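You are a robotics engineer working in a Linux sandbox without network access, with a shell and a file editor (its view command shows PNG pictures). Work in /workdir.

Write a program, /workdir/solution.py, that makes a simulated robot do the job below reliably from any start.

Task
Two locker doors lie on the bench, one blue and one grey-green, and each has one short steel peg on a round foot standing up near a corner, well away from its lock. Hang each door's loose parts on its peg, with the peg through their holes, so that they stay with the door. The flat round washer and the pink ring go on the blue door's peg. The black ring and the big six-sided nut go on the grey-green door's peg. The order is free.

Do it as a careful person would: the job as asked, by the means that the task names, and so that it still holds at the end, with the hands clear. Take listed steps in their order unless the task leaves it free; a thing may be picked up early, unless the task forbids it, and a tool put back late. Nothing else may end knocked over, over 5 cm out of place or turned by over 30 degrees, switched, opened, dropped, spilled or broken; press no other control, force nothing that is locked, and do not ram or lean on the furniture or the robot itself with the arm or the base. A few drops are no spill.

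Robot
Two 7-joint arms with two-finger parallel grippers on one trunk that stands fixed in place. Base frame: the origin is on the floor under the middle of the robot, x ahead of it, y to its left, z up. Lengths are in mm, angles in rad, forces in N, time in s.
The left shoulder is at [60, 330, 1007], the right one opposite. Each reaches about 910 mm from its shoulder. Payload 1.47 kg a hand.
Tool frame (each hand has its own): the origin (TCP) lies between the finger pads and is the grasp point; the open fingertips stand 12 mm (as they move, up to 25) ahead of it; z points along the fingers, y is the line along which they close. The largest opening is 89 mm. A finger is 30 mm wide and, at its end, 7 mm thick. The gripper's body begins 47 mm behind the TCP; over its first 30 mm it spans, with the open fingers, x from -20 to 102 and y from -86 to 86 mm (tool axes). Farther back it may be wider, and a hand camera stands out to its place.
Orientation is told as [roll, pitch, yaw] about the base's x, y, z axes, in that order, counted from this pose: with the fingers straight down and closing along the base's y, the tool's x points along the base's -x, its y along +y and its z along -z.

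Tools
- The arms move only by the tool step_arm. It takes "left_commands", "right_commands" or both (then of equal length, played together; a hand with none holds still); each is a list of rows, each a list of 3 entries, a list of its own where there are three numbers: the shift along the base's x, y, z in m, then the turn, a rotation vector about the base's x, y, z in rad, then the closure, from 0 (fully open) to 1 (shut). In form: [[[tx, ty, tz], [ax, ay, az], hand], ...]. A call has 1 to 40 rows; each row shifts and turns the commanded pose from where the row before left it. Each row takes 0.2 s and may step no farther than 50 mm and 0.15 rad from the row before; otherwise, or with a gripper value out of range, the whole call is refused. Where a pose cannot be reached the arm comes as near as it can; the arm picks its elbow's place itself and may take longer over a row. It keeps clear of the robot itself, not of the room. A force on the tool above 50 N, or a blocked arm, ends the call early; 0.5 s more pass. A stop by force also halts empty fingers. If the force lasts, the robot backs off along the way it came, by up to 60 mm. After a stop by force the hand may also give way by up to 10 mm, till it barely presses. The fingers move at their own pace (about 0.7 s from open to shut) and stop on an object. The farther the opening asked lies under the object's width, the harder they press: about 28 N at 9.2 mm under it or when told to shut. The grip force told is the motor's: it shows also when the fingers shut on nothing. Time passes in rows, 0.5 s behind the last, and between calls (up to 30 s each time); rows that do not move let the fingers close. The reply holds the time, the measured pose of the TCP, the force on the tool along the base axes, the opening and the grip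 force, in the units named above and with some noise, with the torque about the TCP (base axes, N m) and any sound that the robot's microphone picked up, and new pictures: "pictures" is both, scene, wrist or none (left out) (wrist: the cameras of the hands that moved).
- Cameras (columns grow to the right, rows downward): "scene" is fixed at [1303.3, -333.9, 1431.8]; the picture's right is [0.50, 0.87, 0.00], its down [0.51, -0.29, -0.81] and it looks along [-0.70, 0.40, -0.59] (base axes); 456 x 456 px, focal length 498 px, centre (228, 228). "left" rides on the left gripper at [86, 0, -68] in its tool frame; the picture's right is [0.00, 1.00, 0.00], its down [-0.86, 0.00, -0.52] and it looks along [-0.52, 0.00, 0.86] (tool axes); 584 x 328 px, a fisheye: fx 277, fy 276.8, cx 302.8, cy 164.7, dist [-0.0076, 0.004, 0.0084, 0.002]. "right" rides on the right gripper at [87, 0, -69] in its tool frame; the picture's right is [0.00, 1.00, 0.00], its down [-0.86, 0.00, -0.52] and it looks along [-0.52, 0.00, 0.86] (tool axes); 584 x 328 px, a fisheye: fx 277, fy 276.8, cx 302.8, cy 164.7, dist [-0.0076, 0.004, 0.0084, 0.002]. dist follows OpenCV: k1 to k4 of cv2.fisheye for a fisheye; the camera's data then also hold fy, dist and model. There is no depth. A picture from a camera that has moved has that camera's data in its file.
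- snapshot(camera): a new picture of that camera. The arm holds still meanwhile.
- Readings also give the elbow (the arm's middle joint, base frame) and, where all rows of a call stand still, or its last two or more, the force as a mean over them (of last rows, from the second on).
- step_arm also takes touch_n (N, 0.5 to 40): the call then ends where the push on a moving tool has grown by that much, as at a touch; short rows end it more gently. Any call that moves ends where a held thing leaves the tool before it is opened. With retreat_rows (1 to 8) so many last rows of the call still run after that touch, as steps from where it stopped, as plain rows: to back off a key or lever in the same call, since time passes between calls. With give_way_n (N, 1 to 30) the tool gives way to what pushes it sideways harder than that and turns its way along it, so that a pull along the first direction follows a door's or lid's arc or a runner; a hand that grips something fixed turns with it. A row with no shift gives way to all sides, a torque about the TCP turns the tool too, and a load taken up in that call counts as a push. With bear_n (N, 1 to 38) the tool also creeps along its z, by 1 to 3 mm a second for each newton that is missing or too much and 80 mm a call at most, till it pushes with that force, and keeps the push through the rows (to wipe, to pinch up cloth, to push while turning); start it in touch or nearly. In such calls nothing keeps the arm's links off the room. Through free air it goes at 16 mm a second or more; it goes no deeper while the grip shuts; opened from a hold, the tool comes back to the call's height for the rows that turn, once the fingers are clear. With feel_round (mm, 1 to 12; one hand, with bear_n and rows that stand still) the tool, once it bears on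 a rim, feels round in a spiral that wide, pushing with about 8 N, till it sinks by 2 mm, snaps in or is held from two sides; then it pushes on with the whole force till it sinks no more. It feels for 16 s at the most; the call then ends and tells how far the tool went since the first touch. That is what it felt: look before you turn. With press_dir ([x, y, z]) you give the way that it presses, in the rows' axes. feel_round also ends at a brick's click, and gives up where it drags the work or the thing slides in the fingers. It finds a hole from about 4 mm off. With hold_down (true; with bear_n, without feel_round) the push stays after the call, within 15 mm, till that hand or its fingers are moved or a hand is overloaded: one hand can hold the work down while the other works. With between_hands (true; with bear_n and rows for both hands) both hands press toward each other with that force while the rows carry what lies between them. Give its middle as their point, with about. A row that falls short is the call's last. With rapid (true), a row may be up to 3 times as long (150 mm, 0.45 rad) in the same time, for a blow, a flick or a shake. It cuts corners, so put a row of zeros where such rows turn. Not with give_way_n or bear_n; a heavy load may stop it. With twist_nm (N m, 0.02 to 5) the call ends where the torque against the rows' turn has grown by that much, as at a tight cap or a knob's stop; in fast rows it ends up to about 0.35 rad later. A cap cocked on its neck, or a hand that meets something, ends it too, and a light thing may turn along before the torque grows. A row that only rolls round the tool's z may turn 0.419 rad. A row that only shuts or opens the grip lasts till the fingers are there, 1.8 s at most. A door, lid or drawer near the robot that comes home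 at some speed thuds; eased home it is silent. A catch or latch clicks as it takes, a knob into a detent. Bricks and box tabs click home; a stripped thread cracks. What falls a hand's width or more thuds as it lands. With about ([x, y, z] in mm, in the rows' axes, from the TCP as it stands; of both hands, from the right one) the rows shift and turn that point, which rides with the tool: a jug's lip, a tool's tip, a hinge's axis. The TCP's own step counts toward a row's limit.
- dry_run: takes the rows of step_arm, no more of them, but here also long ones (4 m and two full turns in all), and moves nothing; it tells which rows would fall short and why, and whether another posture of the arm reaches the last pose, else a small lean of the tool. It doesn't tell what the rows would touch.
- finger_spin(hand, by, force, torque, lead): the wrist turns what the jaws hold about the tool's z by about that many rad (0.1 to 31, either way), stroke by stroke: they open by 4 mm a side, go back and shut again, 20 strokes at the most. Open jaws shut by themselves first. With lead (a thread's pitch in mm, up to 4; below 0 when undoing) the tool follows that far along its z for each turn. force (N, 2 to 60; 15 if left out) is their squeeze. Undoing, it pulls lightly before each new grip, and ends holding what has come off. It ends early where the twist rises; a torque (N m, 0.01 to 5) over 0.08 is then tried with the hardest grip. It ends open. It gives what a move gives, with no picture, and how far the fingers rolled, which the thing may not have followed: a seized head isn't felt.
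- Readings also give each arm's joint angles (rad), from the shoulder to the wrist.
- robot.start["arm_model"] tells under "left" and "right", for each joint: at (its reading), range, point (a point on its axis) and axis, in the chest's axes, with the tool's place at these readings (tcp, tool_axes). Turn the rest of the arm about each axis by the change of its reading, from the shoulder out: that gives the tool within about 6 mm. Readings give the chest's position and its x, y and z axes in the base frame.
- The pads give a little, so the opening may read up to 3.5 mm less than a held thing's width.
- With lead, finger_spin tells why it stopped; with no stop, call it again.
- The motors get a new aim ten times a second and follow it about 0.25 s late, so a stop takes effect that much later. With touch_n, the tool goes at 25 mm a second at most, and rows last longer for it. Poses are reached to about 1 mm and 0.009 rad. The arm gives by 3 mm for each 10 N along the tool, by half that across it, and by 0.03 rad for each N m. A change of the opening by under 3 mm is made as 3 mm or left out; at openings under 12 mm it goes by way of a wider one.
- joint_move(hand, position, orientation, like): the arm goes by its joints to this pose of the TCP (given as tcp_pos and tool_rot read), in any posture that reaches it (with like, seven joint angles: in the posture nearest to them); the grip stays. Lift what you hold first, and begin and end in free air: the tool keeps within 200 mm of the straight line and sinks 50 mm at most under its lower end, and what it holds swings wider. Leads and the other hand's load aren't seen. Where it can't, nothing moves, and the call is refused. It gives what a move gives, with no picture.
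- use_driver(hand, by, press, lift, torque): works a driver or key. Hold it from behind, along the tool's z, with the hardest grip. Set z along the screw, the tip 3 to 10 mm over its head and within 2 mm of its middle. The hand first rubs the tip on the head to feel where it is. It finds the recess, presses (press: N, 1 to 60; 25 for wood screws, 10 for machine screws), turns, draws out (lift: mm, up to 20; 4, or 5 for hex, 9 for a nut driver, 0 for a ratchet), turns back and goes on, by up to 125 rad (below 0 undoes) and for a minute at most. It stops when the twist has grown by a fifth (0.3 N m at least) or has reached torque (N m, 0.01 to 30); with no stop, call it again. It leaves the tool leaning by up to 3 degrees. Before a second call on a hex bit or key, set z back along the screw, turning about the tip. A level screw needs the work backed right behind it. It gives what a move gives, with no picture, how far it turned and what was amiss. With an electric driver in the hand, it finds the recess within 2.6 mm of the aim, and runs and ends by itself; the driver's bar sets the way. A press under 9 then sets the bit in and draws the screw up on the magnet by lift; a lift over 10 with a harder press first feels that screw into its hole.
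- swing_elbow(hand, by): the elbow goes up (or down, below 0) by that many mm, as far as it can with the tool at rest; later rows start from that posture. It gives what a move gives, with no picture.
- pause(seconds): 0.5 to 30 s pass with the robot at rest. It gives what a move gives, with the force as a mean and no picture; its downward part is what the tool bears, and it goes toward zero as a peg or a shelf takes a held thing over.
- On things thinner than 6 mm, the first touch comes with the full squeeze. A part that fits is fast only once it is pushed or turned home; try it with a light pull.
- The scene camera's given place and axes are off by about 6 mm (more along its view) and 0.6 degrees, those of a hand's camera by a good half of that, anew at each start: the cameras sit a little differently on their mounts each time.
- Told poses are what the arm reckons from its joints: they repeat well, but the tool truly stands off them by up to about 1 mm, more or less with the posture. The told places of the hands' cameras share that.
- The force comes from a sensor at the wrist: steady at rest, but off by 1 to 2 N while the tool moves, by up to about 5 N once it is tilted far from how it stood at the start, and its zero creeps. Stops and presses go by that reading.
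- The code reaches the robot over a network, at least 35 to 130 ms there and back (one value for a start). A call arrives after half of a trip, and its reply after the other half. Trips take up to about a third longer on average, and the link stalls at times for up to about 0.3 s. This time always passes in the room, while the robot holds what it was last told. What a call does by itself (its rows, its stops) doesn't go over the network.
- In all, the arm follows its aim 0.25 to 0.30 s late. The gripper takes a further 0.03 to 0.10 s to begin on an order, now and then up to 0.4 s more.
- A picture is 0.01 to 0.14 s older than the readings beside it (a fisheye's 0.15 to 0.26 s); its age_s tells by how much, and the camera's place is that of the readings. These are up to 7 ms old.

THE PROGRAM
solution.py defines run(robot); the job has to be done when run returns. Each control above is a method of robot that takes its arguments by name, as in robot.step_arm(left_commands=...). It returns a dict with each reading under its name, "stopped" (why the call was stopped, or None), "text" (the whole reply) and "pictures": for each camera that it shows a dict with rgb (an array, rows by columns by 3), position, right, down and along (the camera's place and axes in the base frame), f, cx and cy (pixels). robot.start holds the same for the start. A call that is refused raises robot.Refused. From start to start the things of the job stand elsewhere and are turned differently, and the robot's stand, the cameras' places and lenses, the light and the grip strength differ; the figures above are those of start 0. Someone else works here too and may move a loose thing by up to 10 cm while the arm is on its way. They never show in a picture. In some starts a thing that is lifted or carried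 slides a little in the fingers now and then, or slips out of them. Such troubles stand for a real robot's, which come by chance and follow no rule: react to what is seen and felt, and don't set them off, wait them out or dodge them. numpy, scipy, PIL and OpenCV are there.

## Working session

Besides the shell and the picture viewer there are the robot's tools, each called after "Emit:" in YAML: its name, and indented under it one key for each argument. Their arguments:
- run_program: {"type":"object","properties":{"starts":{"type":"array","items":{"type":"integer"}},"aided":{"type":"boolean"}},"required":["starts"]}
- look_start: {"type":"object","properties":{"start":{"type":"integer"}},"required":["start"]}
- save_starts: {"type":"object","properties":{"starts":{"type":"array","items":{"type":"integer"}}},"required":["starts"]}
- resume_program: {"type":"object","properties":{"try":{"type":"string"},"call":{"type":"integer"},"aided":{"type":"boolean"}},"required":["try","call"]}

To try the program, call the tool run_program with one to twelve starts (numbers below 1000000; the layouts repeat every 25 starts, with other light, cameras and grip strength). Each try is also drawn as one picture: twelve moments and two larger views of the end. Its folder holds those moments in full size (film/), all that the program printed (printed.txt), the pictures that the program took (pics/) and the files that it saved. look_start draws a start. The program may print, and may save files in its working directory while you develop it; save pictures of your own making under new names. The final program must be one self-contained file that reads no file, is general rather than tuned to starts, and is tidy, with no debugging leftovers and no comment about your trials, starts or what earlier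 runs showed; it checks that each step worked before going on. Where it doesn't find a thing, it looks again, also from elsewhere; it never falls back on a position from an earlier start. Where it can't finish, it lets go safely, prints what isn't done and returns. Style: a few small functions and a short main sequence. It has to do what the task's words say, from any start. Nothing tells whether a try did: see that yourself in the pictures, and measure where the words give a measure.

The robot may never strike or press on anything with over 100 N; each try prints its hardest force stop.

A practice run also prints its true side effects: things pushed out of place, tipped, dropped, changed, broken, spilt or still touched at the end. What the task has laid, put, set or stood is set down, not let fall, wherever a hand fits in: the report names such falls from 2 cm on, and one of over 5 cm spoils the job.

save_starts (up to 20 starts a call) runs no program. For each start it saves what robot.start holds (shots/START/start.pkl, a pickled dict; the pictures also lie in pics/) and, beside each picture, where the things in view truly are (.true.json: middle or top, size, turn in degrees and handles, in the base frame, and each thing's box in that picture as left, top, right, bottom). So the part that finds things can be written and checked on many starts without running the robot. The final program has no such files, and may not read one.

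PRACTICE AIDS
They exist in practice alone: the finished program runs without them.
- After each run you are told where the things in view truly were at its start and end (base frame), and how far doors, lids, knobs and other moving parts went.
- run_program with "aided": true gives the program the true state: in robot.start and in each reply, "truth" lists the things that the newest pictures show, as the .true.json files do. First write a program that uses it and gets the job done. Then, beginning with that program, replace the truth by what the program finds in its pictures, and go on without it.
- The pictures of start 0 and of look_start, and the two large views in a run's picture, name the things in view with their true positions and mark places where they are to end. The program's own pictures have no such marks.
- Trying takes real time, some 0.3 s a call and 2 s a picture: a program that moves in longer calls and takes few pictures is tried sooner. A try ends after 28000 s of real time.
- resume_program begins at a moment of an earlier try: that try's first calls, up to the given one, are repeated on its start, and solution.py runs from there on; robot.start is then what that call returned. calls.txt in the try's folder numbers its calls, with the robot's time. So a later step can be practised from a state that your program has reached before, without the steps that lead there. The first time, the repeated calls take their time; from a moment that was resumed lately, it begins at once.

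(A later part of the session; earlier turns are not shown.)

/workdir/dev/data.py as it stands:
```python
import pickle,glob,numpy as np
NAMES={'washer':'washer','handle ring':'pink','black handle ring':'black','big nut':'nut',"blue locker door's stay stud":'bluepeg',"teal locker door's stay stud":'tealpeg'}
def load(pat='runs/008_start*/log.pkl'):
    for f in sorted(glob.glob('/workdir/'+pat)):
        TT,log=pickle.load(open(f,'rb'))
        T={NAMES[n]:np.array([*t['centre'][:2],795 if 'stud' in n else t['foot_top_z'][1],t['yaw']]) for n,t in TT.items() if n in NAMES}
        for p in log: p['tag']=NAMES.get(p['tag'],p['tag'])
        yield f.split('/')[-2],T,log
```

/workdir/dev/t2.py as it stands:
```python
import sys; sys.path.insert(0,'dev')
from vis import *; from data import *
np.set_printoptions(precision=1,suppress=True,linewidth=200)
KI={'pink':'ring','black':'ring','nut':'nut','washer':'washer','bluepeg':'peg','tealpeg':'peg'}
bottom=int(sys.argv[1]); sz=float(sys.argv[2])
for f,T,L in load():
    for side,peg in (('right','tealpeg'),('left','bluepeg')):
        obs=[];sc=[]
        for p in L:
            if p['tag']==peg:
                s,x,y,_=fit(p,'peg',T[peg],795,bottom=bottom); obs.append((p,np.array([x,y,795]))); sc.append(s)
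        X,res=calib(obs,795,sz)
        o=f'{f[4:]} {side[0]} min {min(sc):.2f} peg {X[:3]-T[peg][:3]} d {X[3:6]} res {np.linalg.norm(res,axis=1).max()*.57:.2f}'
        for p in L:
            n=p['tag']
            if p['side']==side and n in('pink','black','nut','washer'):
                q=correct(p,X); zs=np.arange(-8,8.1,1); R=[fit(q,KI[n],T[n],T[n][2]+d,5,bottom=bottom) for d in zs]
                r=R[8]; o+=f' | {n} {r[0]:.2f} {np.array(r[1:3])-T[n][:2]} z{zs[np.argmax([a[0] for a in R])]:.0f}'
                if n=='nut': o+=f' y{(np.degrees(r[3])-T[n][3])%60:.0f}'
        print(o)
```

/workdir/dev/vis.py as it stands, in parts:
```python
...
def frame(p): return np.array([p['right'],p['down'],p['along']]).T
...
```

View /tmp/a.png

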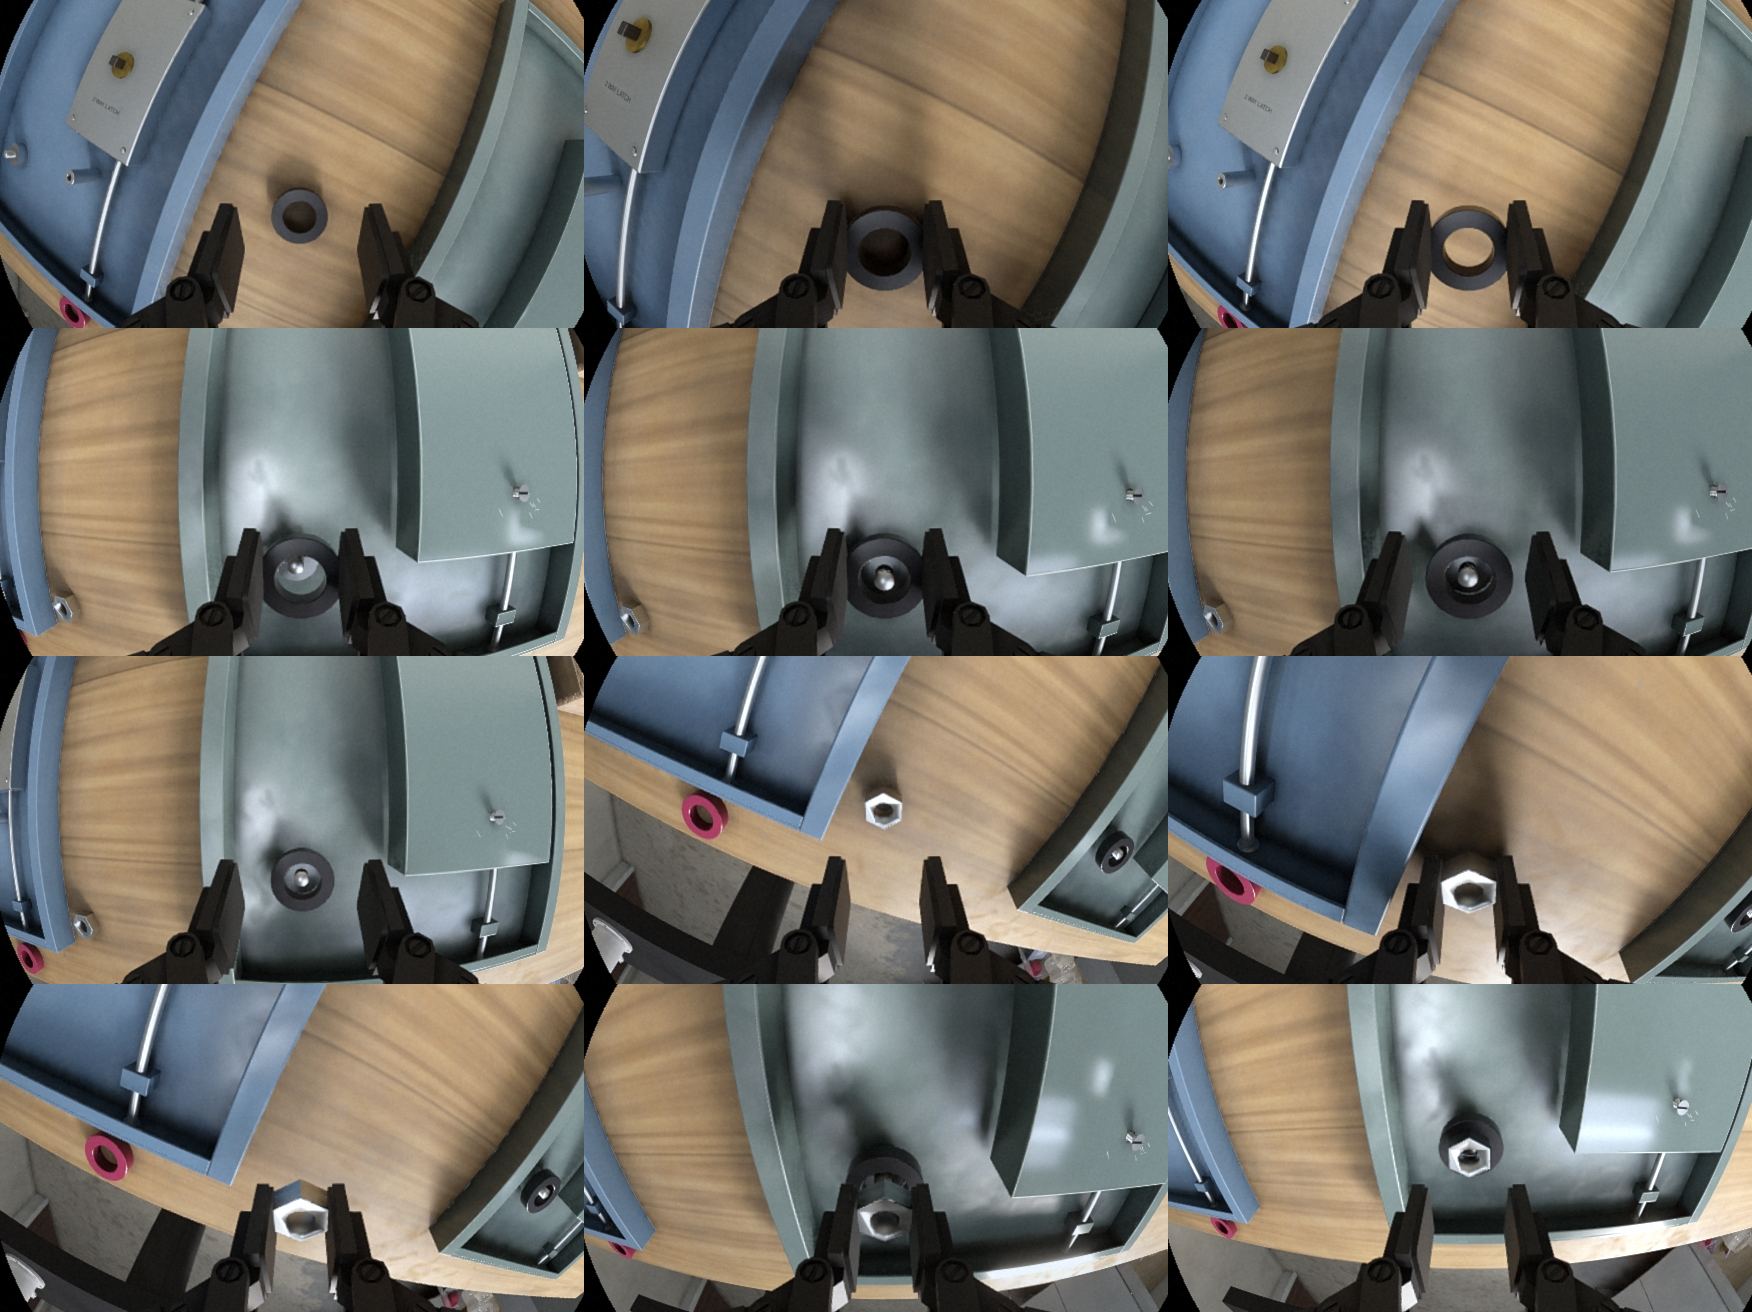

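```bash
cd /workdir && cat > /tmp/s.py <<'E'
import pickle,numpy as np
for s in range(20):
    d=pickle.load(open(f'shots/{s}/start.pkl','rb'))
    if s==0: print(d.keys()); print(d['arm_model']['left']); print({k:v for k,v in d['pictures']['left'].items() if k!='rgb'})
    m=d['arm_model']
    print(s,d['chest position'],np.round(d['left_tcp_pos']),d['left_tool_rot'],d['left_joint angles'][6],np.round(d['right_tcp_pos']),d['right_tool_rot'],d['right_joint angles'][6])
E
python3 /tmp/s.py; for sz in 0.3 1.5; do python3 dev/t2.py 0 $sz; done
```

```text
dict_keys(['stopped', 'text', 'time_s', 'left_tcp_pos', 'left_tool_rot', 'left_ft_force', 'left_ft_torque', 'left_finger_gap', 'left_grasp_force', 'left_joint angles', 'left_elbow', 'right_tcp_pos', 'right_tool_rot', 'right_ft_force', 'right_ft_torque', 'right_finger_gap', 'right_grasp_force', 'right_joint angles', 'right_elbow', 'chest position', 'chest axes', 'pictures', 'arm_model'])
{'at': [-0.25936, 0.14696, -0.51173, 1.72718, 0.07435, 1.28456, 2.35445], 'range': [[-3.05433, 3.05433], [-2.02458, 2.05949], [-3.05433, 3.05433], [-0.05236, 3.15905], [-3.05433, 3.05433], [-1.65806, 3.10669], [-3.05433, 3.05433]], 'point': [[60.0, 330.0, 0.0], [60.0, 330.0, 0.0], [101.5, 341.0, 289.8], [138.6, 377.5, 283.1], [390.0, 621.7, 261.4], [390.0, 621.7, 261.4], [443.8, 675.7, 164.6]], 'axis': [[0.0, 0.0, -1.0], [-0.2564, 0.9666, 0.0], [-0.1415, -0.0375, -0.9892], [-0.6918, 0.7186, 0.0717], [-0.6775, -0.6801, 0.2801], [-0.7084, 0.7058, 0.0004], [-0.0013, -0.0019, 1.0]], 'slides': [False, False, False, False, False, False, False], 'tcp': [444.0, 676.0, 14.8], 'tool_axes': [[-1.0, -0.0001, -0.0013], [-0.0001, 1.0, 0.0019], [0.0013, 0.0019, -1.0]]}
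{'position': array([ 357.4,  674.2, 1088.3]), 'right': array([-0.001 ,  1.    ,  0.0036]), 'down': array([ 0.8549, -0.0011,  0.5187]), 'along': array([ 0.5187,  0.0036, -0.8549]), 'f': 277.0, 'cx': 302.8, 'cy': 164.7, 'fy': 276.8, 'dist': array([-0.0076,  0.004 ,  0.0084,  0.002 ]), 'model': 'fisheye', 'age_s': 0.153}
0 [-0.0, 0.0, 1006.9] [ 444.  676. 1022.] [0.002, -0.002, 0.0] 2.354 [ 430. -171. 1051.] [0.0, -0.002, -0.001] -2.424
1 [-0.1, -0.0, 1007.0] [ 466.  649. 1031.] [0.0, 0.0, -0.002] 2.419 [ 593. -302. 1010.] [0.0, 0.0, 0.0] -2.646
2 [-0.1, 0.1, 1007.0] [444. 129. 996.] [0.0, 0.0, 0.0] -2.628 [ 412. -210. 1031.] [0.0, 0.0, 0.0] -2.416
3 [-0.1, -0.1, 1007.0] [ 410.  526. 1025.] [0.0, 0.0, 0.0] 2.634 [ 489. -330.  990.] [-0.002, 0.0, -0.002] -2.738
4 [-0.1, 0.0, 1006.9] [ 534.   11. 1004.] [0.0, 0.002, 0.0] -2.445 [ 450. -450. 1038.] [0.0, -0.002, 0.0] 2.623
5 [-0.1, -0.1, 1006.8] [ 369.  129. 1088.] [0.0, 0.0, -0.001] -2.421 [ 432. -166. 1063.] [0.0, -0.002, -0.002] -2.435
6 [0.0, 0.0, 1006.8] [ 439.  145. 1025.] [0.002, 0.002, -0.004] -2.651 [ 350. -175. 1097.] [0.0, -0.001, 0.0] -2.428
7 [-0.0, -0.0, 1007.1] [ 375.  116. 1080.] [0.0, 0.0, 0.0] -2.417 [ 469. -322.  999.] [0.0, 0.0, 0.0] -2.712
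8 [-0.1, 0.0, 1007.1] [ 462.  654. 1009.] [0.0, 0.0, 0.0] 2.456 [ 553. -268.  998.] [0.0, 0.0, 0.0] -2.625
9 [0.1, 0.1, 1006.9] [ 390.   32. 1053.] [0.002, 0.0, 0.002] -2.421 [ 376. -270. 1093.] [0.0, 0.0, -0.002] -2.431
10 [-0.1, -0.1, 1007.1] [ 456.   76. 1004.] [0.0, 0.0, -0.002] -2.574 [ 399. -234. 1082.] [0.0, 0.0, 0.0] -2.426
11 [0.1, -0.1, 1007.0] [ 439.  147. 1036.] [-0.001, 0.002, 0.002] -2.651 [ 366. -138. 1085.] [0.002, 0.002, -0.004] -2.426
12 [0.1, -0.1, 1006.9] [ 474.  638. 1018.] [0.0, 0.0, -0.002] 2.496 [ 595. -276.  998.] [0.0, -0.001, 0.0] -2.578
13 [0.1, -0.1, 1007.1] [ 376.  108. 1070.] [0.0, 0.002, 0.0] -2.457 [ 450. -309.  994.] [0.0, 0.0, -0.002] -2.642
14 [-0.0, -0.0, 1007.0] [ 379.   97. 1066.] [0.0, 0.0, 0.0] -2.484 [ 584. -284.  998.] [-0.003, -0.002, 0.0] -2.601
15 [-0.0, -0.2, 1007.0] [ 366.  138. 1088.] [0.0, 0.0, -0.001] -2.419 [ 501. -267.  996.] [0.0, 0.0, -0.003] -2.8
16 [-0.0, 0.0, 1007.1] [454.  92. 994.] [0.0, -0.002, -0.004] -2.602 [ 400. -233. 1038.] [0.0, -0.002, -0.002] -2.412
17 [0.1, -0.0, 1006.8] [ 440.  143. 1056.] [-0.002, 0.0, 0.0] -2.637 [ 422. -189. 1021.] [0.0, 0.002, 0.0] -2.426
18 [-0.1, -0.1, 1007.1] [ 486.  622. 1040.] [0.0, 0.0, 0.0] 2.513 [ 426. -264. 1009.] [0.0, 0.0, -0.001] -2.318
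19 [-0.1, -0.0, 1007.2] [ 461.  656. 1016.] [0.0, 0.0, 0.0] 2.454 [ 424. -185. 1057.] [0.0, -0.002, 0.0] -2.424
start1 r min 0.59 peg [-1.2 -1.1  0. ] d [-1.2  0.9  0.3] res 0.31 | nut 0.92 [-0.8 -1. ] z0 y29 | black 0.76 [-1.  -0.5] z7 | pink 0.80 [-0.5 -1. ] z6
start1 l min 0.82 peg [-0.9 -2.4 -0. ] d [-1.3 -1.3  0.3] res 0.56 | washer 0.91 [-0.5 -2.2] z4
start3 r min 0.66 peg [-0.2  0.6  0. ] d [-0.3 -1.4 -0.2] res 0.31 | nut 0.87 [0.2 0.5] z-6 y30 | black 0.76 [-1.   0.5] z4 | pink 0.85 [-0.2  0.2] z1
start3 l min 0.84 peg [ 0.7  1.  -0. ] d [-0.8 -0.9  0.2] res 0.28 | washer 0.90 [0.8 0.8] z3
start4 r min 0.69 peg [-1.4 -0.6  0. ] d [-0.8 -2.1  0.1] res 0.34 | nut 0.76 [-1.2 -0.8] z-8 y32 | black 0.82 [-1.2 -1. ] z0 | pink 0.90 [-1.2 -0.5] z0
start4 l min 0.79 peg [-2.  -0.7 -0.1] d [-3.6  4.1 -0.6] res 0.51 | washer 0.90 [-2.  -0.8] z-1
start5 r min 0.69 peg [ 1.  -0.2  0.1] d [-1.2  1.3 -0.1] res 0.65 | nut 0.90 [1.2 0. ] z-3 y30 | black 0.85 [ 1.2 -0.2] z2 | pink 0.86 [ 1.2 -0.2] z1
start5 l min 0.84 peg [ 1.2 -0.6  0. ] d [ 1.5 -2.   0.4] res 0.16 | washer 0.91 [ 1.8 -0.8] z3
start8 r min 0.55 peg [-0.4  0.6  0. ] d [-1.   1.3  0.7] res 0.44 | nut 0.89 [0. 1.] z1 y30 | black 0.72 [-0.2  0.8] z7 | pink 0.77 [0. 1.] z7
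start8 l min 0.85 peg [-1.1  0.8 -0. ] d [ 1.1 -1.8 -0.1] res 0.32 | washer 0.93 [-1.   0.8] z2
start9 r min 0.71 peg [0.1 0.9 0.1] d [-0.7 -0.8 -0.1] res 0.35 | nut 0.89 [0.2 1. ] z-7 y31 | black 0.80 [0.2 1.2] z1 | pink 0.83 [0.2 1.2] z-2
start9 l min 0.78 peg [-0.5  2.6 -0.1] d [-0.2  1.7 -0.4] res 0.62 | washer 0.93 [-0.5  2.2] z-1
start1 r min 0.59 peg [-1.2 -1.1  0.2] d [-1.2  1.   0.3] res 0.30 | nut 0.92 [-0.8 -1. ] z1 y29 | black 0.76 [-1.  -0.5] z7 | pink 0.80 [-0.5 -1. ] z6
start1 l min 0.82 peg [-0.8 -2.4 -0.5] d [-1.3 -1.5  0.4] res 0.54 | washer 0.91 [-0.2 -2.2] z4
start3 r min 0.66 peg [-0.2  0.6  0.3] d [-0.3 -1.3 -0.2] res 0.32 | nut 0.87 [0.  0.5] z-6 y30 | black 0.76 [-1.   0.5] z4 | pink 0.85 [-0.2  0.2] z1
start3 l min 0.84 peg [ 0.7  1.  -0.3] d [-0.8 -1.   0.2] res 0.22 | washer 0.90 [0.8 0.8] z3
start4 r min 0.69 peg [-1.4 -0.6  0.6] d [-0.8 -2.  -0. ] res 0.25 | nut 0.77 [-1.2 -0.8] z-8 y29 | black 0.82 [-1.5 -1. ] z0 | pink 0.90 [-1.5 -0.5] z0
start4 l min 0.79 peg [-2.  -0.7 -1.1] d [-3.6  3.9 -0.5] res 0.43 | washer 0.90 [-1.5 -0.8] z-1
start5 r min 0.69 peg [ 1.  -0.3  0.8] d [-1.2  1.5 -0.2] res 0.42 | nut 0.90 [ 1.  -0.2] z-5 y30 | black 0.85 [ 1.  -0.2] z3 | pink 0.86 [ 1.2 -0.2] z0
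start5 l min 0.84 peg [ 1.2 -0.6  0.1] d [ 1.5 -2.   0.3] res 0.16 | washer 0.91 [ 1.8 -0.8] z3
start8 r min 0.55 peg [-0.4  0.6  0.5] d [-1.   1.4  0.6] res 0.41 | nut 0.89 [0.  0.8] z1 y30 | black 0.72 [-0.2  0.5] z7 | pink 0.76 [-0.2  1. ] z7
start8 l min 0.85 peg [-1.1  0.8 -0.3] d [ 1.1 -1.9 -0.1] res 0.31 | washer 0.93 [-1.   0.8] z1
start9 r min 0.71 peg [0.1 0.9 0.6] d [-0.7 -0.6 -0.2] res 0.21 | nut 0.89 [0. 1.] z-7 y31 | black 0.80 [0.  1.2] z1 | pink 0.83 [0.  1.2] z-1
start9 l min 0.78 peg [-0.5  2.6 -0.9] d [-0.2  1.4 -0.2] res 0.37 | washer 0.93 [-0.2  2.2] z-1
```

```bash
cd /workdir && cat > dev/main.py <<'E'
"""Hang each locker door's loose parts on its peg, guided by the hand cameras and by touch.

Lengths are in mm and angles in rad, in the robot's base frame. A thing's place is the middle of
its top face (a peg's: of its foot). A hand's pose is (x, y, z, heading, tilt): the fingers close
level and lean by tilt from straight down toward the heading, with the camera on their upper side.
"""
from collections import namedtuple
from itertools import product

import cv2
import numpy as np
from numpy.linalg import norm
from scipy.optimize import least_squares
from scipy.spatial.transform import Rotation

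# Size of a thing; then how it is taken (opening, least tilt, height of the fingertips over its
# underside) and how far off its peg's axis it may be let go.
Thing = namedtuple("Thing", "radius hole height opening tilt lift play", defaults=[0] * 4)
THINGS = {
    "washer": Thing(16, 7.5, 3, 41, 0.0, 0.0, 1.5),
    "pink ring": Thing(20, 12, 12, 48, 0.3, 1.5, 2.0),
    "black ring": Thing(20, 12, 12, 48, 0.3, 1.5, 1.5),
    "nut": Thing(12, 6.5, 13, 33, 0.3, 2.5, 1.2),
    "peg": Thing(13, 0, 12),
}
# The pegs are short, so the thinner part goes on first and the peg still enters the other.
JOBS = {"blue": ["washer", "pink ring"], "grey-green": ["black ring", "nut"]}

BENCH = 780.0
FOOT_TOP, PEG_TIP, DOOR_RIM, CARRY = BENCH + np.array([15, 29, 30, 48])
PEG_RADIUS = 4.5
UP = np.array([0.0, 0.0, 1.0])
CAMERA, CAMERA_LEAN = np.array([86, 0, -68]), 0.545  # in the tool frame
FINGERTIP = np.array([-15, 0, 25.4])  # the lowest edge of the leaning fingers
TILTS = np.arange(0, 1.16, 0.05)
NEAR_LOOK, FAR_LOOK = 190, 290
SURVEY = np.array(list(product((520, 680, 840), (-420, -140, 140, 420), [BENCH])))
ATTEMPTS = 8

Match = namedtuple("Match", "score place yaw")


class Setback(Exception):
    """A step did not work; the message says which."""


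# ---------------------------------------------------------------- geometry

def level(heading):
    return np.stack([np.cos(heading), np.sin(heading), np.zeros_like(heading)], -1)


def apart(a, b):
    return norm((a - b)[..., :2], axis=-1)


def tool_axes(heading, tilt):
    ahead, cos, sin = level(heading), np.cos(tilt), np.sin(tilt)
    return np.column_stack([cos * ahead + sin * UP, np.cross(ahead, UP), sin * ahead - cos * UP])


def pose_for(point, heading, tilt, tool_point):
    """The pose that brings a point of the tool frame to a point of the room."""
    return np.r_[point - tool_axes(heading, tilt) @ tool_point, heading, tilt]


def raised(pose, by):
    return pose + [0, 0, by, 0, 0]


# ---------------------------------------------------------------- pictures

def project(picture, points, mount=np.zeros(6)):
    """Pixels of points in a fisheye picture; mount shifts and turns the camera from its told place."""
    axes = np.column_stack([picture["right"], picture["down"], picture["along"]])
    local = ((points - picture["position"]) @ axes - mount[:3]) @ cv2.Rodrigues(mount[3:])[0]
    radius = norm(local[..., :2], axis=-1, keepdims=True) + 1e-9
    angle = np.arctan2(radius, local[..., 2:])
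    angle *= np.polyval([*picture["dist"][::-1], 1], angle ** 2)
    return local[..., :2] * angle / radius * [picture["f"], picture["fy"]] + [picture["cx"], picture["cy"]]


def sample(picture, points):
    """Colours at a 2-D array of points; NaN outside the picture."""
    pixels = project(picture, points, picture["mount"]).astype(np.float32)
    colours = cv2.remap(picture["rgb"].astype(np.float32), pixels, None, cv2.INTER_CUBIC,
                        borderValue=(np.nan,) * 3)
    return np.maximum(colours, 0) + 10


def grid(centre, span, scale):
    steps = np.arange(-span * scale, span * scale + 1) / scale
    return centre + np.stack(np.meshgrid(steps, steps, 0, indexing="ij"), -1)[:, :, 0]


def log_colour(picture, place, radius):
    """Median log (red, green, blue) on a level circle."""
    circle = place + radius * level(np.linspace(0, 2 * np.pi, 36))
    return np.log(np.median(sample(picture, circle[None])[0], axis=0))


def wood_warmth(picture):
    """The log of red over blue above which a colour is the bench's wood."""
    rgb = picture["rgb"][::4, ::4] + 10.0
    return 0.55 * np.percentile(np.log(rgb[..., 0] / rgb[..., 2]), 85)


def has_colour_of(name, picture, place):
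    thing = THINGS[name]
    red, green, blue = log_colour(picture, place, thing.radius - 3.5)
    if name == "pink ring":
        return red + blue - 2 * green > 0.2
    return red + blue - 2 * green < 0.2 and green - blue < 0.55  # neither pink nor brass


def edge_field(view, scale):
    """Edges as complex numbers: twice the direction, with a strength that levels off at 1."""
    along_x, along_y = np.gradient(cv2.GaussianBlur(np.sqrt(view), (0, 0), 0.4 + 0.3 * scale), axis=(0, 1))
    field = np.nan_to_num(((along_x + 1j * along_y) ** 2).sum(-1))
    strength = np.sqrt(np.abs(field)) + 1e-6
    return field / (strength * (strength + 0.15 / np.sqrt(scale)))


def outline_kernel(name, yaw, scale):
    """The edge field that a thing's top face gives: its rim and its hole."""
    thing = THINGS[name]
    normals = circle = np.exp(2j * np.pi * (np.arange(120) + 0.5) / 120)
    if name == "nut":
        normals = np.exp(1j * np.pi / 3 * np.round(np.angle(circle) * 3 / np.pi))
    points = thing.radius * circle / (circle / normals).real
    if thing.hole:
        inner = circle[::4 if name == "nut" else 2]
        points, normals = np.r_[points, thing.hole * inner], np.r_[normals, inner]
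    points, normals = points * np.exp(1j * yaw) * scale, normals * np.exp(1j * yaw)
    steps = np.arange(-(thing.radius + 3) * scale, (thing.radius + 3) * scale + 1)[:, None]
    rows, columns = (np.maximum(1 - np.abs(steps - p), 0) for p in (points.real, points.imag))
    return (rows * normals ** 2) @ columns.T / len(points)


def matches(picture, name, around, span, scale, least):
    """Where the thing's outline and colour show on the level of a place, best first."""
    margin = 26
    field = edge_field(sample(picture, grid(around, span + margin, scale)), scale)
    yaws = np.arange(6 * scale if name == "nut" else 1) * np.pi / (18 * scale)
    scores = np.array([sum(cv2.filter2D(np.float32(part(field)), -1, part(outline_kernel(name, yaw, scale)))
                           for part in (np.real, np.imag)) for yaw in yaws])
    scores = scores[:, margin * scale:-margin * scale, margin * scale:-margin * scale]
    if name == "nut":  # round things fit as well when the outline is turned from flats to corners
        scores -= np.maximum(np.roll(scores, len(yaws) // 2, axis=0) - 0.4, 0)
    best, places = scores.max(0), grid(around, span, scale)
    peaks = (best == cv2.dilate(best, np.ones((15 * scale,) * 2))) & (best > least)
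    found = [Match(best[i, j], places[i, j], yaws[scores[:, i, j].argmax()]) for i, j in np.argwhere(peaks)]
    return sorted((m for m in found if has_colour_of(name, picture, m.place)), key=lambda m: -m.score)


def see(picture, name, around, span=12):
    """The thing in a close picture, about where it is expected."""
    found = matches(picture, name, around, span, 4, 0.42)
    if not found:
        raise Setback(f"the {name} is not where it was expected")
    return found[0]


def intersect(pictures, places, leeway):
    """The point that several pictures show at these places, and the change of the camera's mount
    that suits them best. leeway: how far the point and the mount are likely to be off."""
    pixels = [project(picture, place, picture["mount"]) for picture, place in zip(pictures, places)]
    guess = np.mean(places, axis=0)

    def misfit(scaled):
        point, change = guess + (scaled * leeway)[:3], (scaled * leeway)[3:]
        return np.r_[np.ravel([project(picture, point, picture["mount"] + change) - pixel
                               for picture, pixel in zip(pictures, pixels)]), scaled]

    change = least_squares(misfit, np.zeros(9)).x * leeway
    return guess + change[:3], change[3:]


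def likely_places(pictures, name, tops, taken):
    """The few best places for a thing in pictures from high up, away from the taken ones."""
    found = []
    for picture, top in product(pictures, tops):
        drop = (top - picture["position"][2]) / picture["along"][2]
        found += matches(picture, name, picture["position"] + drop * picture["along"], 240, 1, 0.5)
    places = []
    for match in sorted(found, key=lambda m: -m.score):
        if all(apart(match.place, other) > 22 for other in places + taken):
            places.append(match.place)
    return places[:4]


def map_rims(pictures):
    """Points on the borders of all that stands on the bench, at the height of the doors' rims."""
    points = grid(np.r_[SURVEY.mean(0)[:2], DOOR_RIM], 720, 0.5)
    wood = np.zeros(points.shape[:2], bool)
    for picture in pictures:
        red, _, blue = cv2.split(cv2.GaussianBlur(sample(picture, points), (0, 0), 0.6))
        near = apart(points, picture["position"]) < 330
        wood |= near & (np.log(red / blue) > wood_warmth(picture)) & (red > 0.5 * np.median(picture["rgb"]))
    things = cv2.morphologyEx(np.uint8(~wood), cv2.MORPH_OPEN, np.ones((5, 5)))
    return points[things > cv2.erode(things, np.ones((15, 15)))]


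# ---------------------------------------------------------------- the hands

class Hand:
    def __init__(self, robot, side):
        outward = 1 if side == "left" else -1
        self.robot, self.side, self.reply = robot, side, robot.start
        self.shoulder = np.array([60, 330 * outward, 1007])
        self.rest = np.array([450, 520 * outward, 1020, 0, 0])
        self.closure, self.mount = 0.0, np.zeros(6)
        self.pegs = {}  # as this hand's own camera measured them
        self.took_at = None

    def read(self, name):
        return np.array(self.reply[f"{self.side}_{name}"])

    @property
    def tcp(self):
        return self.read("tcp_pos")

    @property
    def axes(self):
        return Rotation.from_euler("xyz", self.read("tool_rot")).as_matrix() * [-1, 1, -1]

    def heading_to(self, place):
        return np.arctan2(*(place - self.shoulder)[1::-1])

    def reaches(self, pose):
        """Whether the wrist, 247 mm behind the TCP and 76 mm to its side, is well within reach."""
        forward = tool_axes(*pose[3:])[:, 2]
        to_wrist = pose[:3] - 247 * forward - self.shoulder
        return np.hypot(to_wrist @ forward, norm(np.cross(to_wrist, forward)) - 76) < 640

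    def play(self, shift=0 * UP, turn=0 * UP, step=40, rows=1, **options):
        rows = int(np.clip(np.ceil(max(norm(shift) / step, norm(turn) / 0.14)), rows, 40))
        row = [(shift / rows / 1000).tolist(), (turn / rows).tolist(), self.closure]
        self.reply = self.robot.step_arm(**{f"{self.side}_commands": [row] * rows}, **options)

    def turn_to(self, pose):
        return Rotation.from_matrix(tool_axes(*pose[3:]) @ self.axes.T).as_rotvec()

    def move(self, pose, step=40):
        for _ in range(3):
            self.play(pose[:3] - self.tcp, self.turn_to(pose), step)
            if self.reply["stopped"]:
                raise Setback(f"the {self.side} hand was stopped on its way")
            if norm(pose[:3] - self.tcp) < 4 and norm(self.turn_to(pose)) < 0.03:
                return
        raise Setback(f"the {self.side} hand fell short of its goal")

    def feel_to(self, tcp):
        """Go slowly toward a point, until a light touch."""
        self.play(tcp - self.tcp, step=1.5, touch_n=2)

    def rise(self):
        """Go straight up until the fingertips are clear of the doors."""
        self.play(max(CARRY + 2 - (self.tcp + self.axes @ FINGERTIP)[2], 10) * UP, step=15)

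    def grip(self, opening):
        self.closure = 1 - opening / 89
        self.play()

    def holds(self):
        return self.closure == 1 and self.read("finger_gap") > 18

    def look(self):
        self.play(rows=2, pictures="wrist")
        return dict(self.reply["pictures"][self.side], mount=self.mount)

    def look_at(self, place, height, sideways=0, swing=0, least_tilt=0.3):
        heading, self.closure = self.heading_to(place) + swing, 0.0
        for tilt in TILTS[TILTS >= least_tilt]:
            back = height * np.tan(tilt - CAMERA_LEAN)
            eye = place + height * UP - back * level(heading) + sideways * level(heading + np.pi / 2)
            pose = pose_for(eye, heading, tilt, CAMERA)
            if self.reaches(pose):
                break
        self.move(pose)
        return self.look()

    def turn_camera_outward(self):
        """Go to rest and make the half turn of the wrist, the way round that its range allows."""
        last_axis = self.robot.start["arm_model"][self.side]["axis"][-1]
        way = np.sign(self.read("joint angles")[-1] * last_axis[2])
        for heading in (np.pi, np.pi / 2, 0):
            self.move(np.r_[self.rest[:3], way * heading, 0])

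    def park(self):
        if norm(self.tcp - self.rest[:3]) > 20:
            self.play(max(self.rest[2] - 60 - self.tcp[2], 0) * UP)
            self.move(self.rest)

    def let_go(self):
        """After a setback: set down what is still held where it was taken, and get clear."""
        self.play(rows=3)
        if self.holds():
            self.rise()
            self.move(raised(self.took_at, self.tcp[2] - self.took_at[2]), step=20)
            self.feel_to(self.took_at[:3] - 5 * UP)
            self.grip(self.read("finger_gap") + 10)
        self.rise()


# ---------------------------------------------------------------- finding things

class Bench:
    """The two hands, and what is known about the things before them."""

    def __init__(self, robot):
        self.hands = [Hand(robot, side) for side in ("left", "right")]
        self.places, self.pegs = {}, {}
        self.hung = {door: [] for door in JOBS}
        self.rims = None

    def hand_for(self, *places):
        """The hand that has the shorter reach to these places; the other gets out of its way."""
        hand, other = sorted(self.hands, key=lambda h: apart(np.array(places), h.shoulder).max())
        other.park()
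        return hand

    def survey(self, spots):
        spots = sorted(spots, key=lambda spot: (spot[1], spot[0]))
        return [self.hand_for(spot).look_at(spot, FAR_LOOK, least_tilt=0.5) for spot in spots]

    def others(self, name):
        return [place for other, place in self.places.items() if other != name]


def inspect(hand, name, place):
    """Measure a thing's place, height and turn from two close pictures."""
    pictures = [hand.look_at(place, NEAR_LOOK, sideways) for sideways in (-45, 45)]
    for _ in range(2):
        found = [see(picture, name, place, 16) for picture in pictures]
        place, _ = intersect(pictures, [m.place for m in found], np.r_[50, 50, 50, np.zeros(6)])
    if apart(found[0].place, found[1].place) > 2.5 or place[2] < BENCH + THINGS[name].height - 6:
        raise Setback(f"two pictures of the {name} do not agree")
    return max(found, key=lambda m: m.score)._replace(place=place)


def calibrate(hand, peg):
    """Look at a peg from several sides, to learn its place and how the camera sits on the hand."""
    pictures = [hand.look_at(peg, NEAR_LOOK - 15, 0, swing, tilt)
                for swing, tilt in ((-0.9, 0.35), (-0.3, 0), (0, 0.6), (0.3, 0.2), (0.9, 0.35))]
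    places = [see(picture, "peg", peg).place for picture in pictures]
    peg, change = intersect(pictures, places, np.r_[50, 50, 0.5, [2.5] * 3, [0.004] * 3])
    hand.mount = hand.mount + change
    return peg


def find_pegs(bench):
    """Survey the bench, tell the doors apart by colour and calibrate each hand on its nearer peg."""
    pictures = []
    for shift in ((0, 0, 0), (-60, 140, 0), (40, -70, 0)):
        pictures += bench.survey(SURVEY + shift)
        pegs = [place for place in likely_places(pictures, "peg", [FOOT_TOP], [])
                if stands_on_door(pictures, place)][:2]
        if len(pegs) == 2:
            break
    else:
        raise Setback("the two pegs were not found")
    first, second = (np.array([log_colour(picture, peg, 32) for picture in pictures]) for peg in pegs)
    if np.nanmedian((first - second) @ [0, -1, 1]) < 0:
        pegs.reverse()
    bench.pegs, bench.rims = dict(zip(JOBS, pegs)), map_rims(pictures)
    for name in ("pink ring", "black ring", "washer", "nut"):
        for place in likely_places(pictures, name, [BENCH + THINGS[name].height], pegs + bench.others(name))[:1]:
            bench.places[name] = place
    for hand, other in (bench.hands, bench.hands[::-1]):
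        other.park()
        door = min(JOBS, key=lambda d: apart(bench.pegs[d], hand.shoulder))
        hand.pegs[door] = calibrate(hand, bench.pegs[door])


def stands_on_door(pictures, place):
    picture = min(pictures, key=lambda p: apart(p["position"], place))
    red, _, blue = log_colour(picture, place - 12 * UP, 32)
    return red - blue < wood_warmth(picture)


def search(bench, name):
    """Places to try for a part: where it was last, then around there, then all over the bench."""
    tops = BENCH + THINGS[name].height + np.array([0, 20, 40])
    surveys = [SURVEY, SURVEY + (-60, 140, 0)]
    if name in bench.places:
        yield bench.places[name]
        surveys.insert(0, np.r_[bench.places[name][:2], BENCH] - [(0, 0, 0), (70, 0, 0)])
    for spots in surveys:
        yield from likely_places(bench.survey(spots), name, tops, bench.others(name))


def find(bench, name, door):
    for place in search(bench, name):
        hand = bench.hand_for(place, bench.pegs[door])
        try:
            seen = inspect(hand, name, place)
        except Setback:
            continue
        bench.places[name] = seen.place
        return hand, seen
    raise Setback(f"the {name} was not found")


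# ---------------------------------------------------------------- taking and hanging

def obstacles(bench, name, place):
    """Points near a part that the fingers have to keep off."""
    circle = level(np.linspace(0, 2 * np.pi, 24))
    points = np.vstack([bench.rims] + [other + 20 * circle for other in bench.others(name)]
                       + [peg + THINGS["peg"].radius * circle for peg in bench.pegs.values()])
    distance = apart(points, place)
    return points[(distance > THINGS[name].radius + 2) & (distance < 120)]


def plan_grasp(hand, name, seen, peg, points, blocked):
    """The pose, fingertips level with the part's underside, that leaves the fingers the most room."""
    part, straight = THINGS[name], hand.heading_to(seen.place)
    headings = seen.yaw + np.arange(-3, 3) * np.pi / 3 if name == "nut" else straight + np.arange(-16, 17) / 10
    plans = []
    for heading in headings[np.abs(headings - straight) < 1.61]:
        for tilt in TILTS[TILTS >= part.tilt]:
            # Leaning fingers end in a wedge; the part belongs in the middle of its width.
            depth, slope = (part.height - part.lift) / 2, np.tan(tilt) + 1e-6
            ahead = (min(depth / slope, 30 * np.cos(tilt)) - depth * slope) / 2
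            pose = pose_for(seen.place - part.height * UP - ahead * level(heading), heading, tilt, FINGERTIP)
            over_peg = pose_for(np.r_[peg[:2], CARRY], hand.heading_to(peg), tilt, FINGERTIP)
            if all(map(hand.reaches, (pose, raised(pose, 55), over_peg))):
                along = (points - seen.place) @ level(heading) + ahead
                across = np.abs((points - seen.place) @ level(heading + np.pi / 2))
                room = np.max([across - part.opening / 2 - 14, along - 27 * np.cos(tilt), -30 * slope - along], 0)
                merit = room.min(initial=5) - 3 * abs(heading - straight) - 10 * tilt
                plans.append((merit - 30 * sum(abs(heading - h) < 0.5 for h in blocked), pose))
                break
    if not plans:
        raise Setback(f"the {name} is out of reach")
    return max(plans, key=lambda plan: plan[0])[1]


def drag(hand, name, place, points):
    """Hook the shut fingertips into a part's hole and draw it to where there is more room."""
    goals = place + 25 * level(np.arange(16) * np.pi / 8)
    goal = max(goals, key=lambda g: apart(points, g).min(initial=60) - 0.2 * apart(g, hand.shoulder))
    poses = [pose_for(place - THINGS[name].height * UP, hand.heading_to(place), tilt, FINGERTIP)
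             for tilt in TILTS[TILTS >= 0.6]]
    pose = next((p for p in poses if hand.reaches(raised(p, 55))), poses[-1])
    hand.move(raised(pose, 55))
    hand.grip(0)
    hand.feel_to(pose[:3])
    hand.play(goal - place - UP, step=3, touch_n=12)
    hand.rise()
    return goal


def pick(bench, hand, name, seen, door, blocked):
    """Take a part and lift it; returns its place in the tool frame."""
    part, points = THINGS[name], obstacles(bench, name, seen.place)
    pose = plan_grasp(hand, name, seen, bench.pegs[door], points, blocked)
    hand.move(raised(pose, 55))
    hand.grip(part.opening)
    hand.feel_to(pose[:3] - 4 * UP)
    place = see(hand.look(), name, seen.place).place
    if apart(place, seen.place) > 5:
        raise Setback(f"the {name} has moved")
    if hand.tcp[2] > pose[2] + 4.5:
        blocked.append(pose[3])
        if len(blocked) % 2:
            hand.rise()
            bench.places[name] = drag(hand, name, seen.place, points)
        raise Setback(f"there was no room for the fingers beside the {name}")
    if part.lift:
        hand.play(part.lift * UP)
    hand.grip(0)
    hand.took_at = np.r_[hand.tcp, pose[3:]]
    if not abs(hand.read("finger_gap") - 2 * part.radius) < 7:
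        hand.grip(part.opening)
        raise Setback(f"the fingers did not get the {name}")
    held = (place - hand.tcp) @ hand.axes
    hand.rise()
    return held


def see_held(hand, name, picture, held):
    if not hand.holds():
        raise Setback(f"the {name} slipped out of the fingers")
    return see(picture, name, hand.tcp + hand.axes @ held).place


def hang(bench, hand, name, held, door):
    """Carry a part to its peg, lower it until it rests there and let go; returns where it belongs."""
    part, stack, peg = THINGS[name], bench.hung[door], bench.pegs[door]
    seat = FOOT_TOP + sum(THINGS[other].height for other in stack)
    heading, tilt = hand.heading_to(peg), hand.took_at[4]
    if not hand.holds():
        raise Setback(f"the {name} slipped out of the fingers")
    short_of_peg = np.r_[peg[:2], CARRY + part.height] - 58 * level(heading)
    hand.move(pose_for(short_of_peg, heading, tilt, held), step=20)
    picture = hand.look()
    target = see(picture, stack[-1] if stack else "peg", np.r_[peg[:2], seat]).place
    if stack and door in hand.pegs and apart(hand.pegs[door], target) < 8:
        target = np.r_[hand.pegs[door][:2], seat]
    target = target + part.height * UP
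    hover = target + (PEG_TIP + 6 - seat) * UP
    hand.play((hover - see_held(hand, name, picture, held)) * [1, 1, 0], step=15)
    for tries_left in range(4, -1, -1):
        hand.play((hover - see_held(hand, name, hand.look(), held)), step=5)
        hand.feel_to(hand.tcp + (target - hover - 5 * UP))
        picture = hand.look()
        place = see_held(hand, name, picture, held)
        if abs(place[2] - target[2]) < 7:
            place = see(picture, name, np.r_[place[:2], target[2]]).place
            held = (place - hand.tcp) @ hand.axes
            if apart(place, target) < (part.play if tries_left else part.hole - PEG_RADIUS):
                hand.grip(part.opening)
                hand.rise()
                return target
        hand.play(max(hover[2] - place[2], 4) * UP, step=5)
    raise Setback(f"the {name} did not go onto the peg")


def hang_part(bench, name, door):
    """Find, take, hang and check one part, starting afresh after each setback."""
    blocked = []
    for _ in range(ATTEMPTS):
        hand, seen = find(bench, name, door)
        try:
            held = pick(bench, hand, name, seen, door, blocked)
            try:
                target = hang(bench, hand, name, held, door)
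            except Setback:
                hand.play(rows=3)
                if not hand.holds():
                    bench.places[name] = np.r_[(hand.tcp + hand.axes @ held)[:2], BENCH + THINGS[name].height]
                raise
            bench.places[name] = target
            place = inspect(hand, name, target).place
            if apart(place, target) < THINGS[name].hole - PEG_RADIUS + 0.5 and abs(place[2] - target[2]) < 4:
                bench.hung[door].append(name)
                return
            print(f"The {name} does not sit right on its peg.")
        except Setback as setback:
            print(f"Trying again: {setback}.")
            hand.let_go()
    raise Setback(f"the {name} could not be hung in {ATTEMPTS} attempts")


def run(robot):
    bench = Bench(robot)
    try:
        for hand in bench.hands:
            hand.turn_camera_outward()
        find_pegs(bench)
        for door, names in JOBS.items():
            for name in names:
                try:
                    hang_part(bench, name, door)
                except Setback as setback:
                    print(f"Giving up: {setback}.")
        for hand in bench.hands:
            hand.park()
    except (Setback, robot.Refused) as setback:
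        print(f"Stopping: {setback}.")
    for door, names in JOBS.items():
        for name in names:
            print(f"The {name} is {'on' if name in bench.hung[door] else 'NOT on'} the {door} door's peg.")
E
cat > dev/t4.py <<'E'
import sys,time; sys.path.insert(0,'dev')
import main as M, numpy as np
from data import load
from itertools import product
np.set_printoptions(precision=2,suppress=True,linewidth=200)
N={'pink ring':['pink'],'black ring':['black'],'washer':['washer'],'nut':['nut'],'peg':['bluepeg','tealpeg']}
for f,T,L in load():
    V=[dict(p,mount=np.zeros(6)) for p in L if p['tag']=='survey']; t=time.time(); o=f[4:]
    for name,ts in N.items():
        top=T[ts[0]][2]; found=[]
        for p in V:
            drop=(top-p['position'][2])/p['along'][2]
            found+=M.matches(p,name,p['position']+drop*p['along'],240,1,.35)
        tr=[max([m.score for m in found if M.apart(m.place,T[n][:3])<10],default=0) for n in ts]
        fl=max([(m.score,*(m.place-T['bluepeg'][:3])[:2],min(T,key=lambda n:M.apart(m.place,T[n][:3])) if min(M.apart(m.place,T[n][:3]) for n in T)<25 else '') for m in found if all(M.apart(m.place,T[n][:3])>22 for n in ts) and (name!='peg' or M.stands_on_door(V,m.place))],default=(0,0,0,''))
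        o+=f' | {name[:4]} {np.array(tr)} F {fl[0]:.2f} {fl[3] or (int(fl[1]),int(fl[2]))}'
    print(o,round(time.time()-t,1))
    o='    close'
    for p in L:
        n=p['tag']
        if n=='survey': continue
        p=dict(p,mount=np.zeros(6)); name=[k for k in N if n in N[k]][0]
        m=M.matches(p,name,T[n][:3],12,4,.2); x=M.matches(p,'nut',T[n][:3],12,4,.1) if name!='nut' else []
        o+=f' {n[:4]} {m[0].score if m else 0:.2f}/{x[0].score if x else 0:.2f}'
    print(o)
E
python3 dev/t4.py
```

```text
start1 | pink [0.83] F 0.00 (0, 0) | blac [0.82] F 0.50 washer | wash [0.92] F 0.63 nut | nut [0.77] F 0.50 (140, -146) | peg [0.91 0.93] F 0.82 (142, -128) 5.4
    close teal 0.91/0.48 teal 0.59/0.35 teal 0.82/0.51 teal 0.92/0.47 teal 0.86/0.45 nut 0.83/0.00 blac 0.77/0.49 pink 0.80/0.47 blue 0.91/0.49 blue 0.91/0.46 blue 0.87/0.50 blue 0.90/0.50 blue 0.82/0.41 wash 0.90/0.41
start3 | pink [0.84] F 0.00 (0, 0) | blac [0.78] F 0.51 washer | wash [0.9] F 0.59 bluepeg | nut [0] F 0.53 (147, -127) | peg [0.92 0.86] F 0.78 (144, -127) 2.6
    close teal 0.91/0.48 teal 0.66/0.39 teal 0.79/0.52 teal 0.91/0.49 teal 0.88/0.49 nut 0.83/0.00 blac 0.77/0.46 pink 0.85/0.45 blue 0.91/0.48 blue 0.87/0.45 blue 0.84/0.48 blue 0.91/0.51 blue 0.88/0.47 wash 0.90/0.41
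start4 | pink [0.87] F 0.00 (0, 0) | blac [0.82] F 0.54 washer | wash [0.89] F 0.55 black | nut [0.69] F 0.52 (141, -143) | peg [0.9 0.9] F 0.71 (135, -130) 2.6
    close teal 0.91/0.48 teal 0.69/0.42 teal 0.71/0.46 teal 0.91/0.48 teal 0.89/0.47 nut 0.75/0.00 blac 0.82/0.48 pink 0.90/0.48 blue 0.91/0.47 blue 0.86/0.46 blue 0.79/0.47 blue 0.89/0.49 blue 0.90/0.45 wash 0.90/0.38
start5 | pink [0.85] F 0.00 (0, 0) | blac [0.8] F 0.49 washer | wash [0.87] F 0.57 black | nut [0.71] F 0.56 (147, -133) | peg [0.92 0.9 ] F 0.80 (144, -132) 2.7
    close teal 0.88/0.47 teal 0.69/0.50 teal 0.77/0.50 teal 0.92/0.49 teal 0.74/0.40 nut 0.84/0.00 blac 0.85/0.49 pink 0.86/0.47 blue 0.90/0.48 blue 0.92/0.45 blue 0.84/0.47 blue 0.89/0.43 blue 0.85/0.48 wash 0.90/0.41
start8 | pink [0.82] F 0.00 (0, 0) | blac [0.81] F 0.47 nut | wash [0.92] F 0.63 nut | nut [0.66] F 0.54 (152, -117) | peg [0.87 0.88] F 0.80 (140, -132) 2.7
    close teal 0.89/0.48 teal 0.55/0.34 teal 0.77/0.45 teal 0.89/0.48 teal 0.79/0.45 nut 0.82/0.00 blac 0.69/0.47 pink 0.75/0.50 blue 0.92/0.49 blue 0.92/0.47 blue 0.87/0.49 blue 0.87/0.50 blue 0.85/0.46 wash 0.93/0.41
start9 | pink [0.82] F 0.00 (0, 0) | blac [0.83] F 0.52 washer | wash [0.92] F 0.70 nut | nut [0.74] F 0.51 (32, -376) | peg [0.9  0.81] F 0.56 (-188, -708) 2.7
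    close teal 0.91/0.48 teal 0.71/0.54 teal 0.82/0.50 teal 0.89/0.47 teal 0.87/0.47 nut 0.78/0.00 blac 0.80/0.46 pink 0.83/0.45 blue 0.90/0.47 blue 0.88/0.47 blue 0.84/0.49 blue 0.91/0.49 blue 0.78/0.41 wash 0.92/0.37
```

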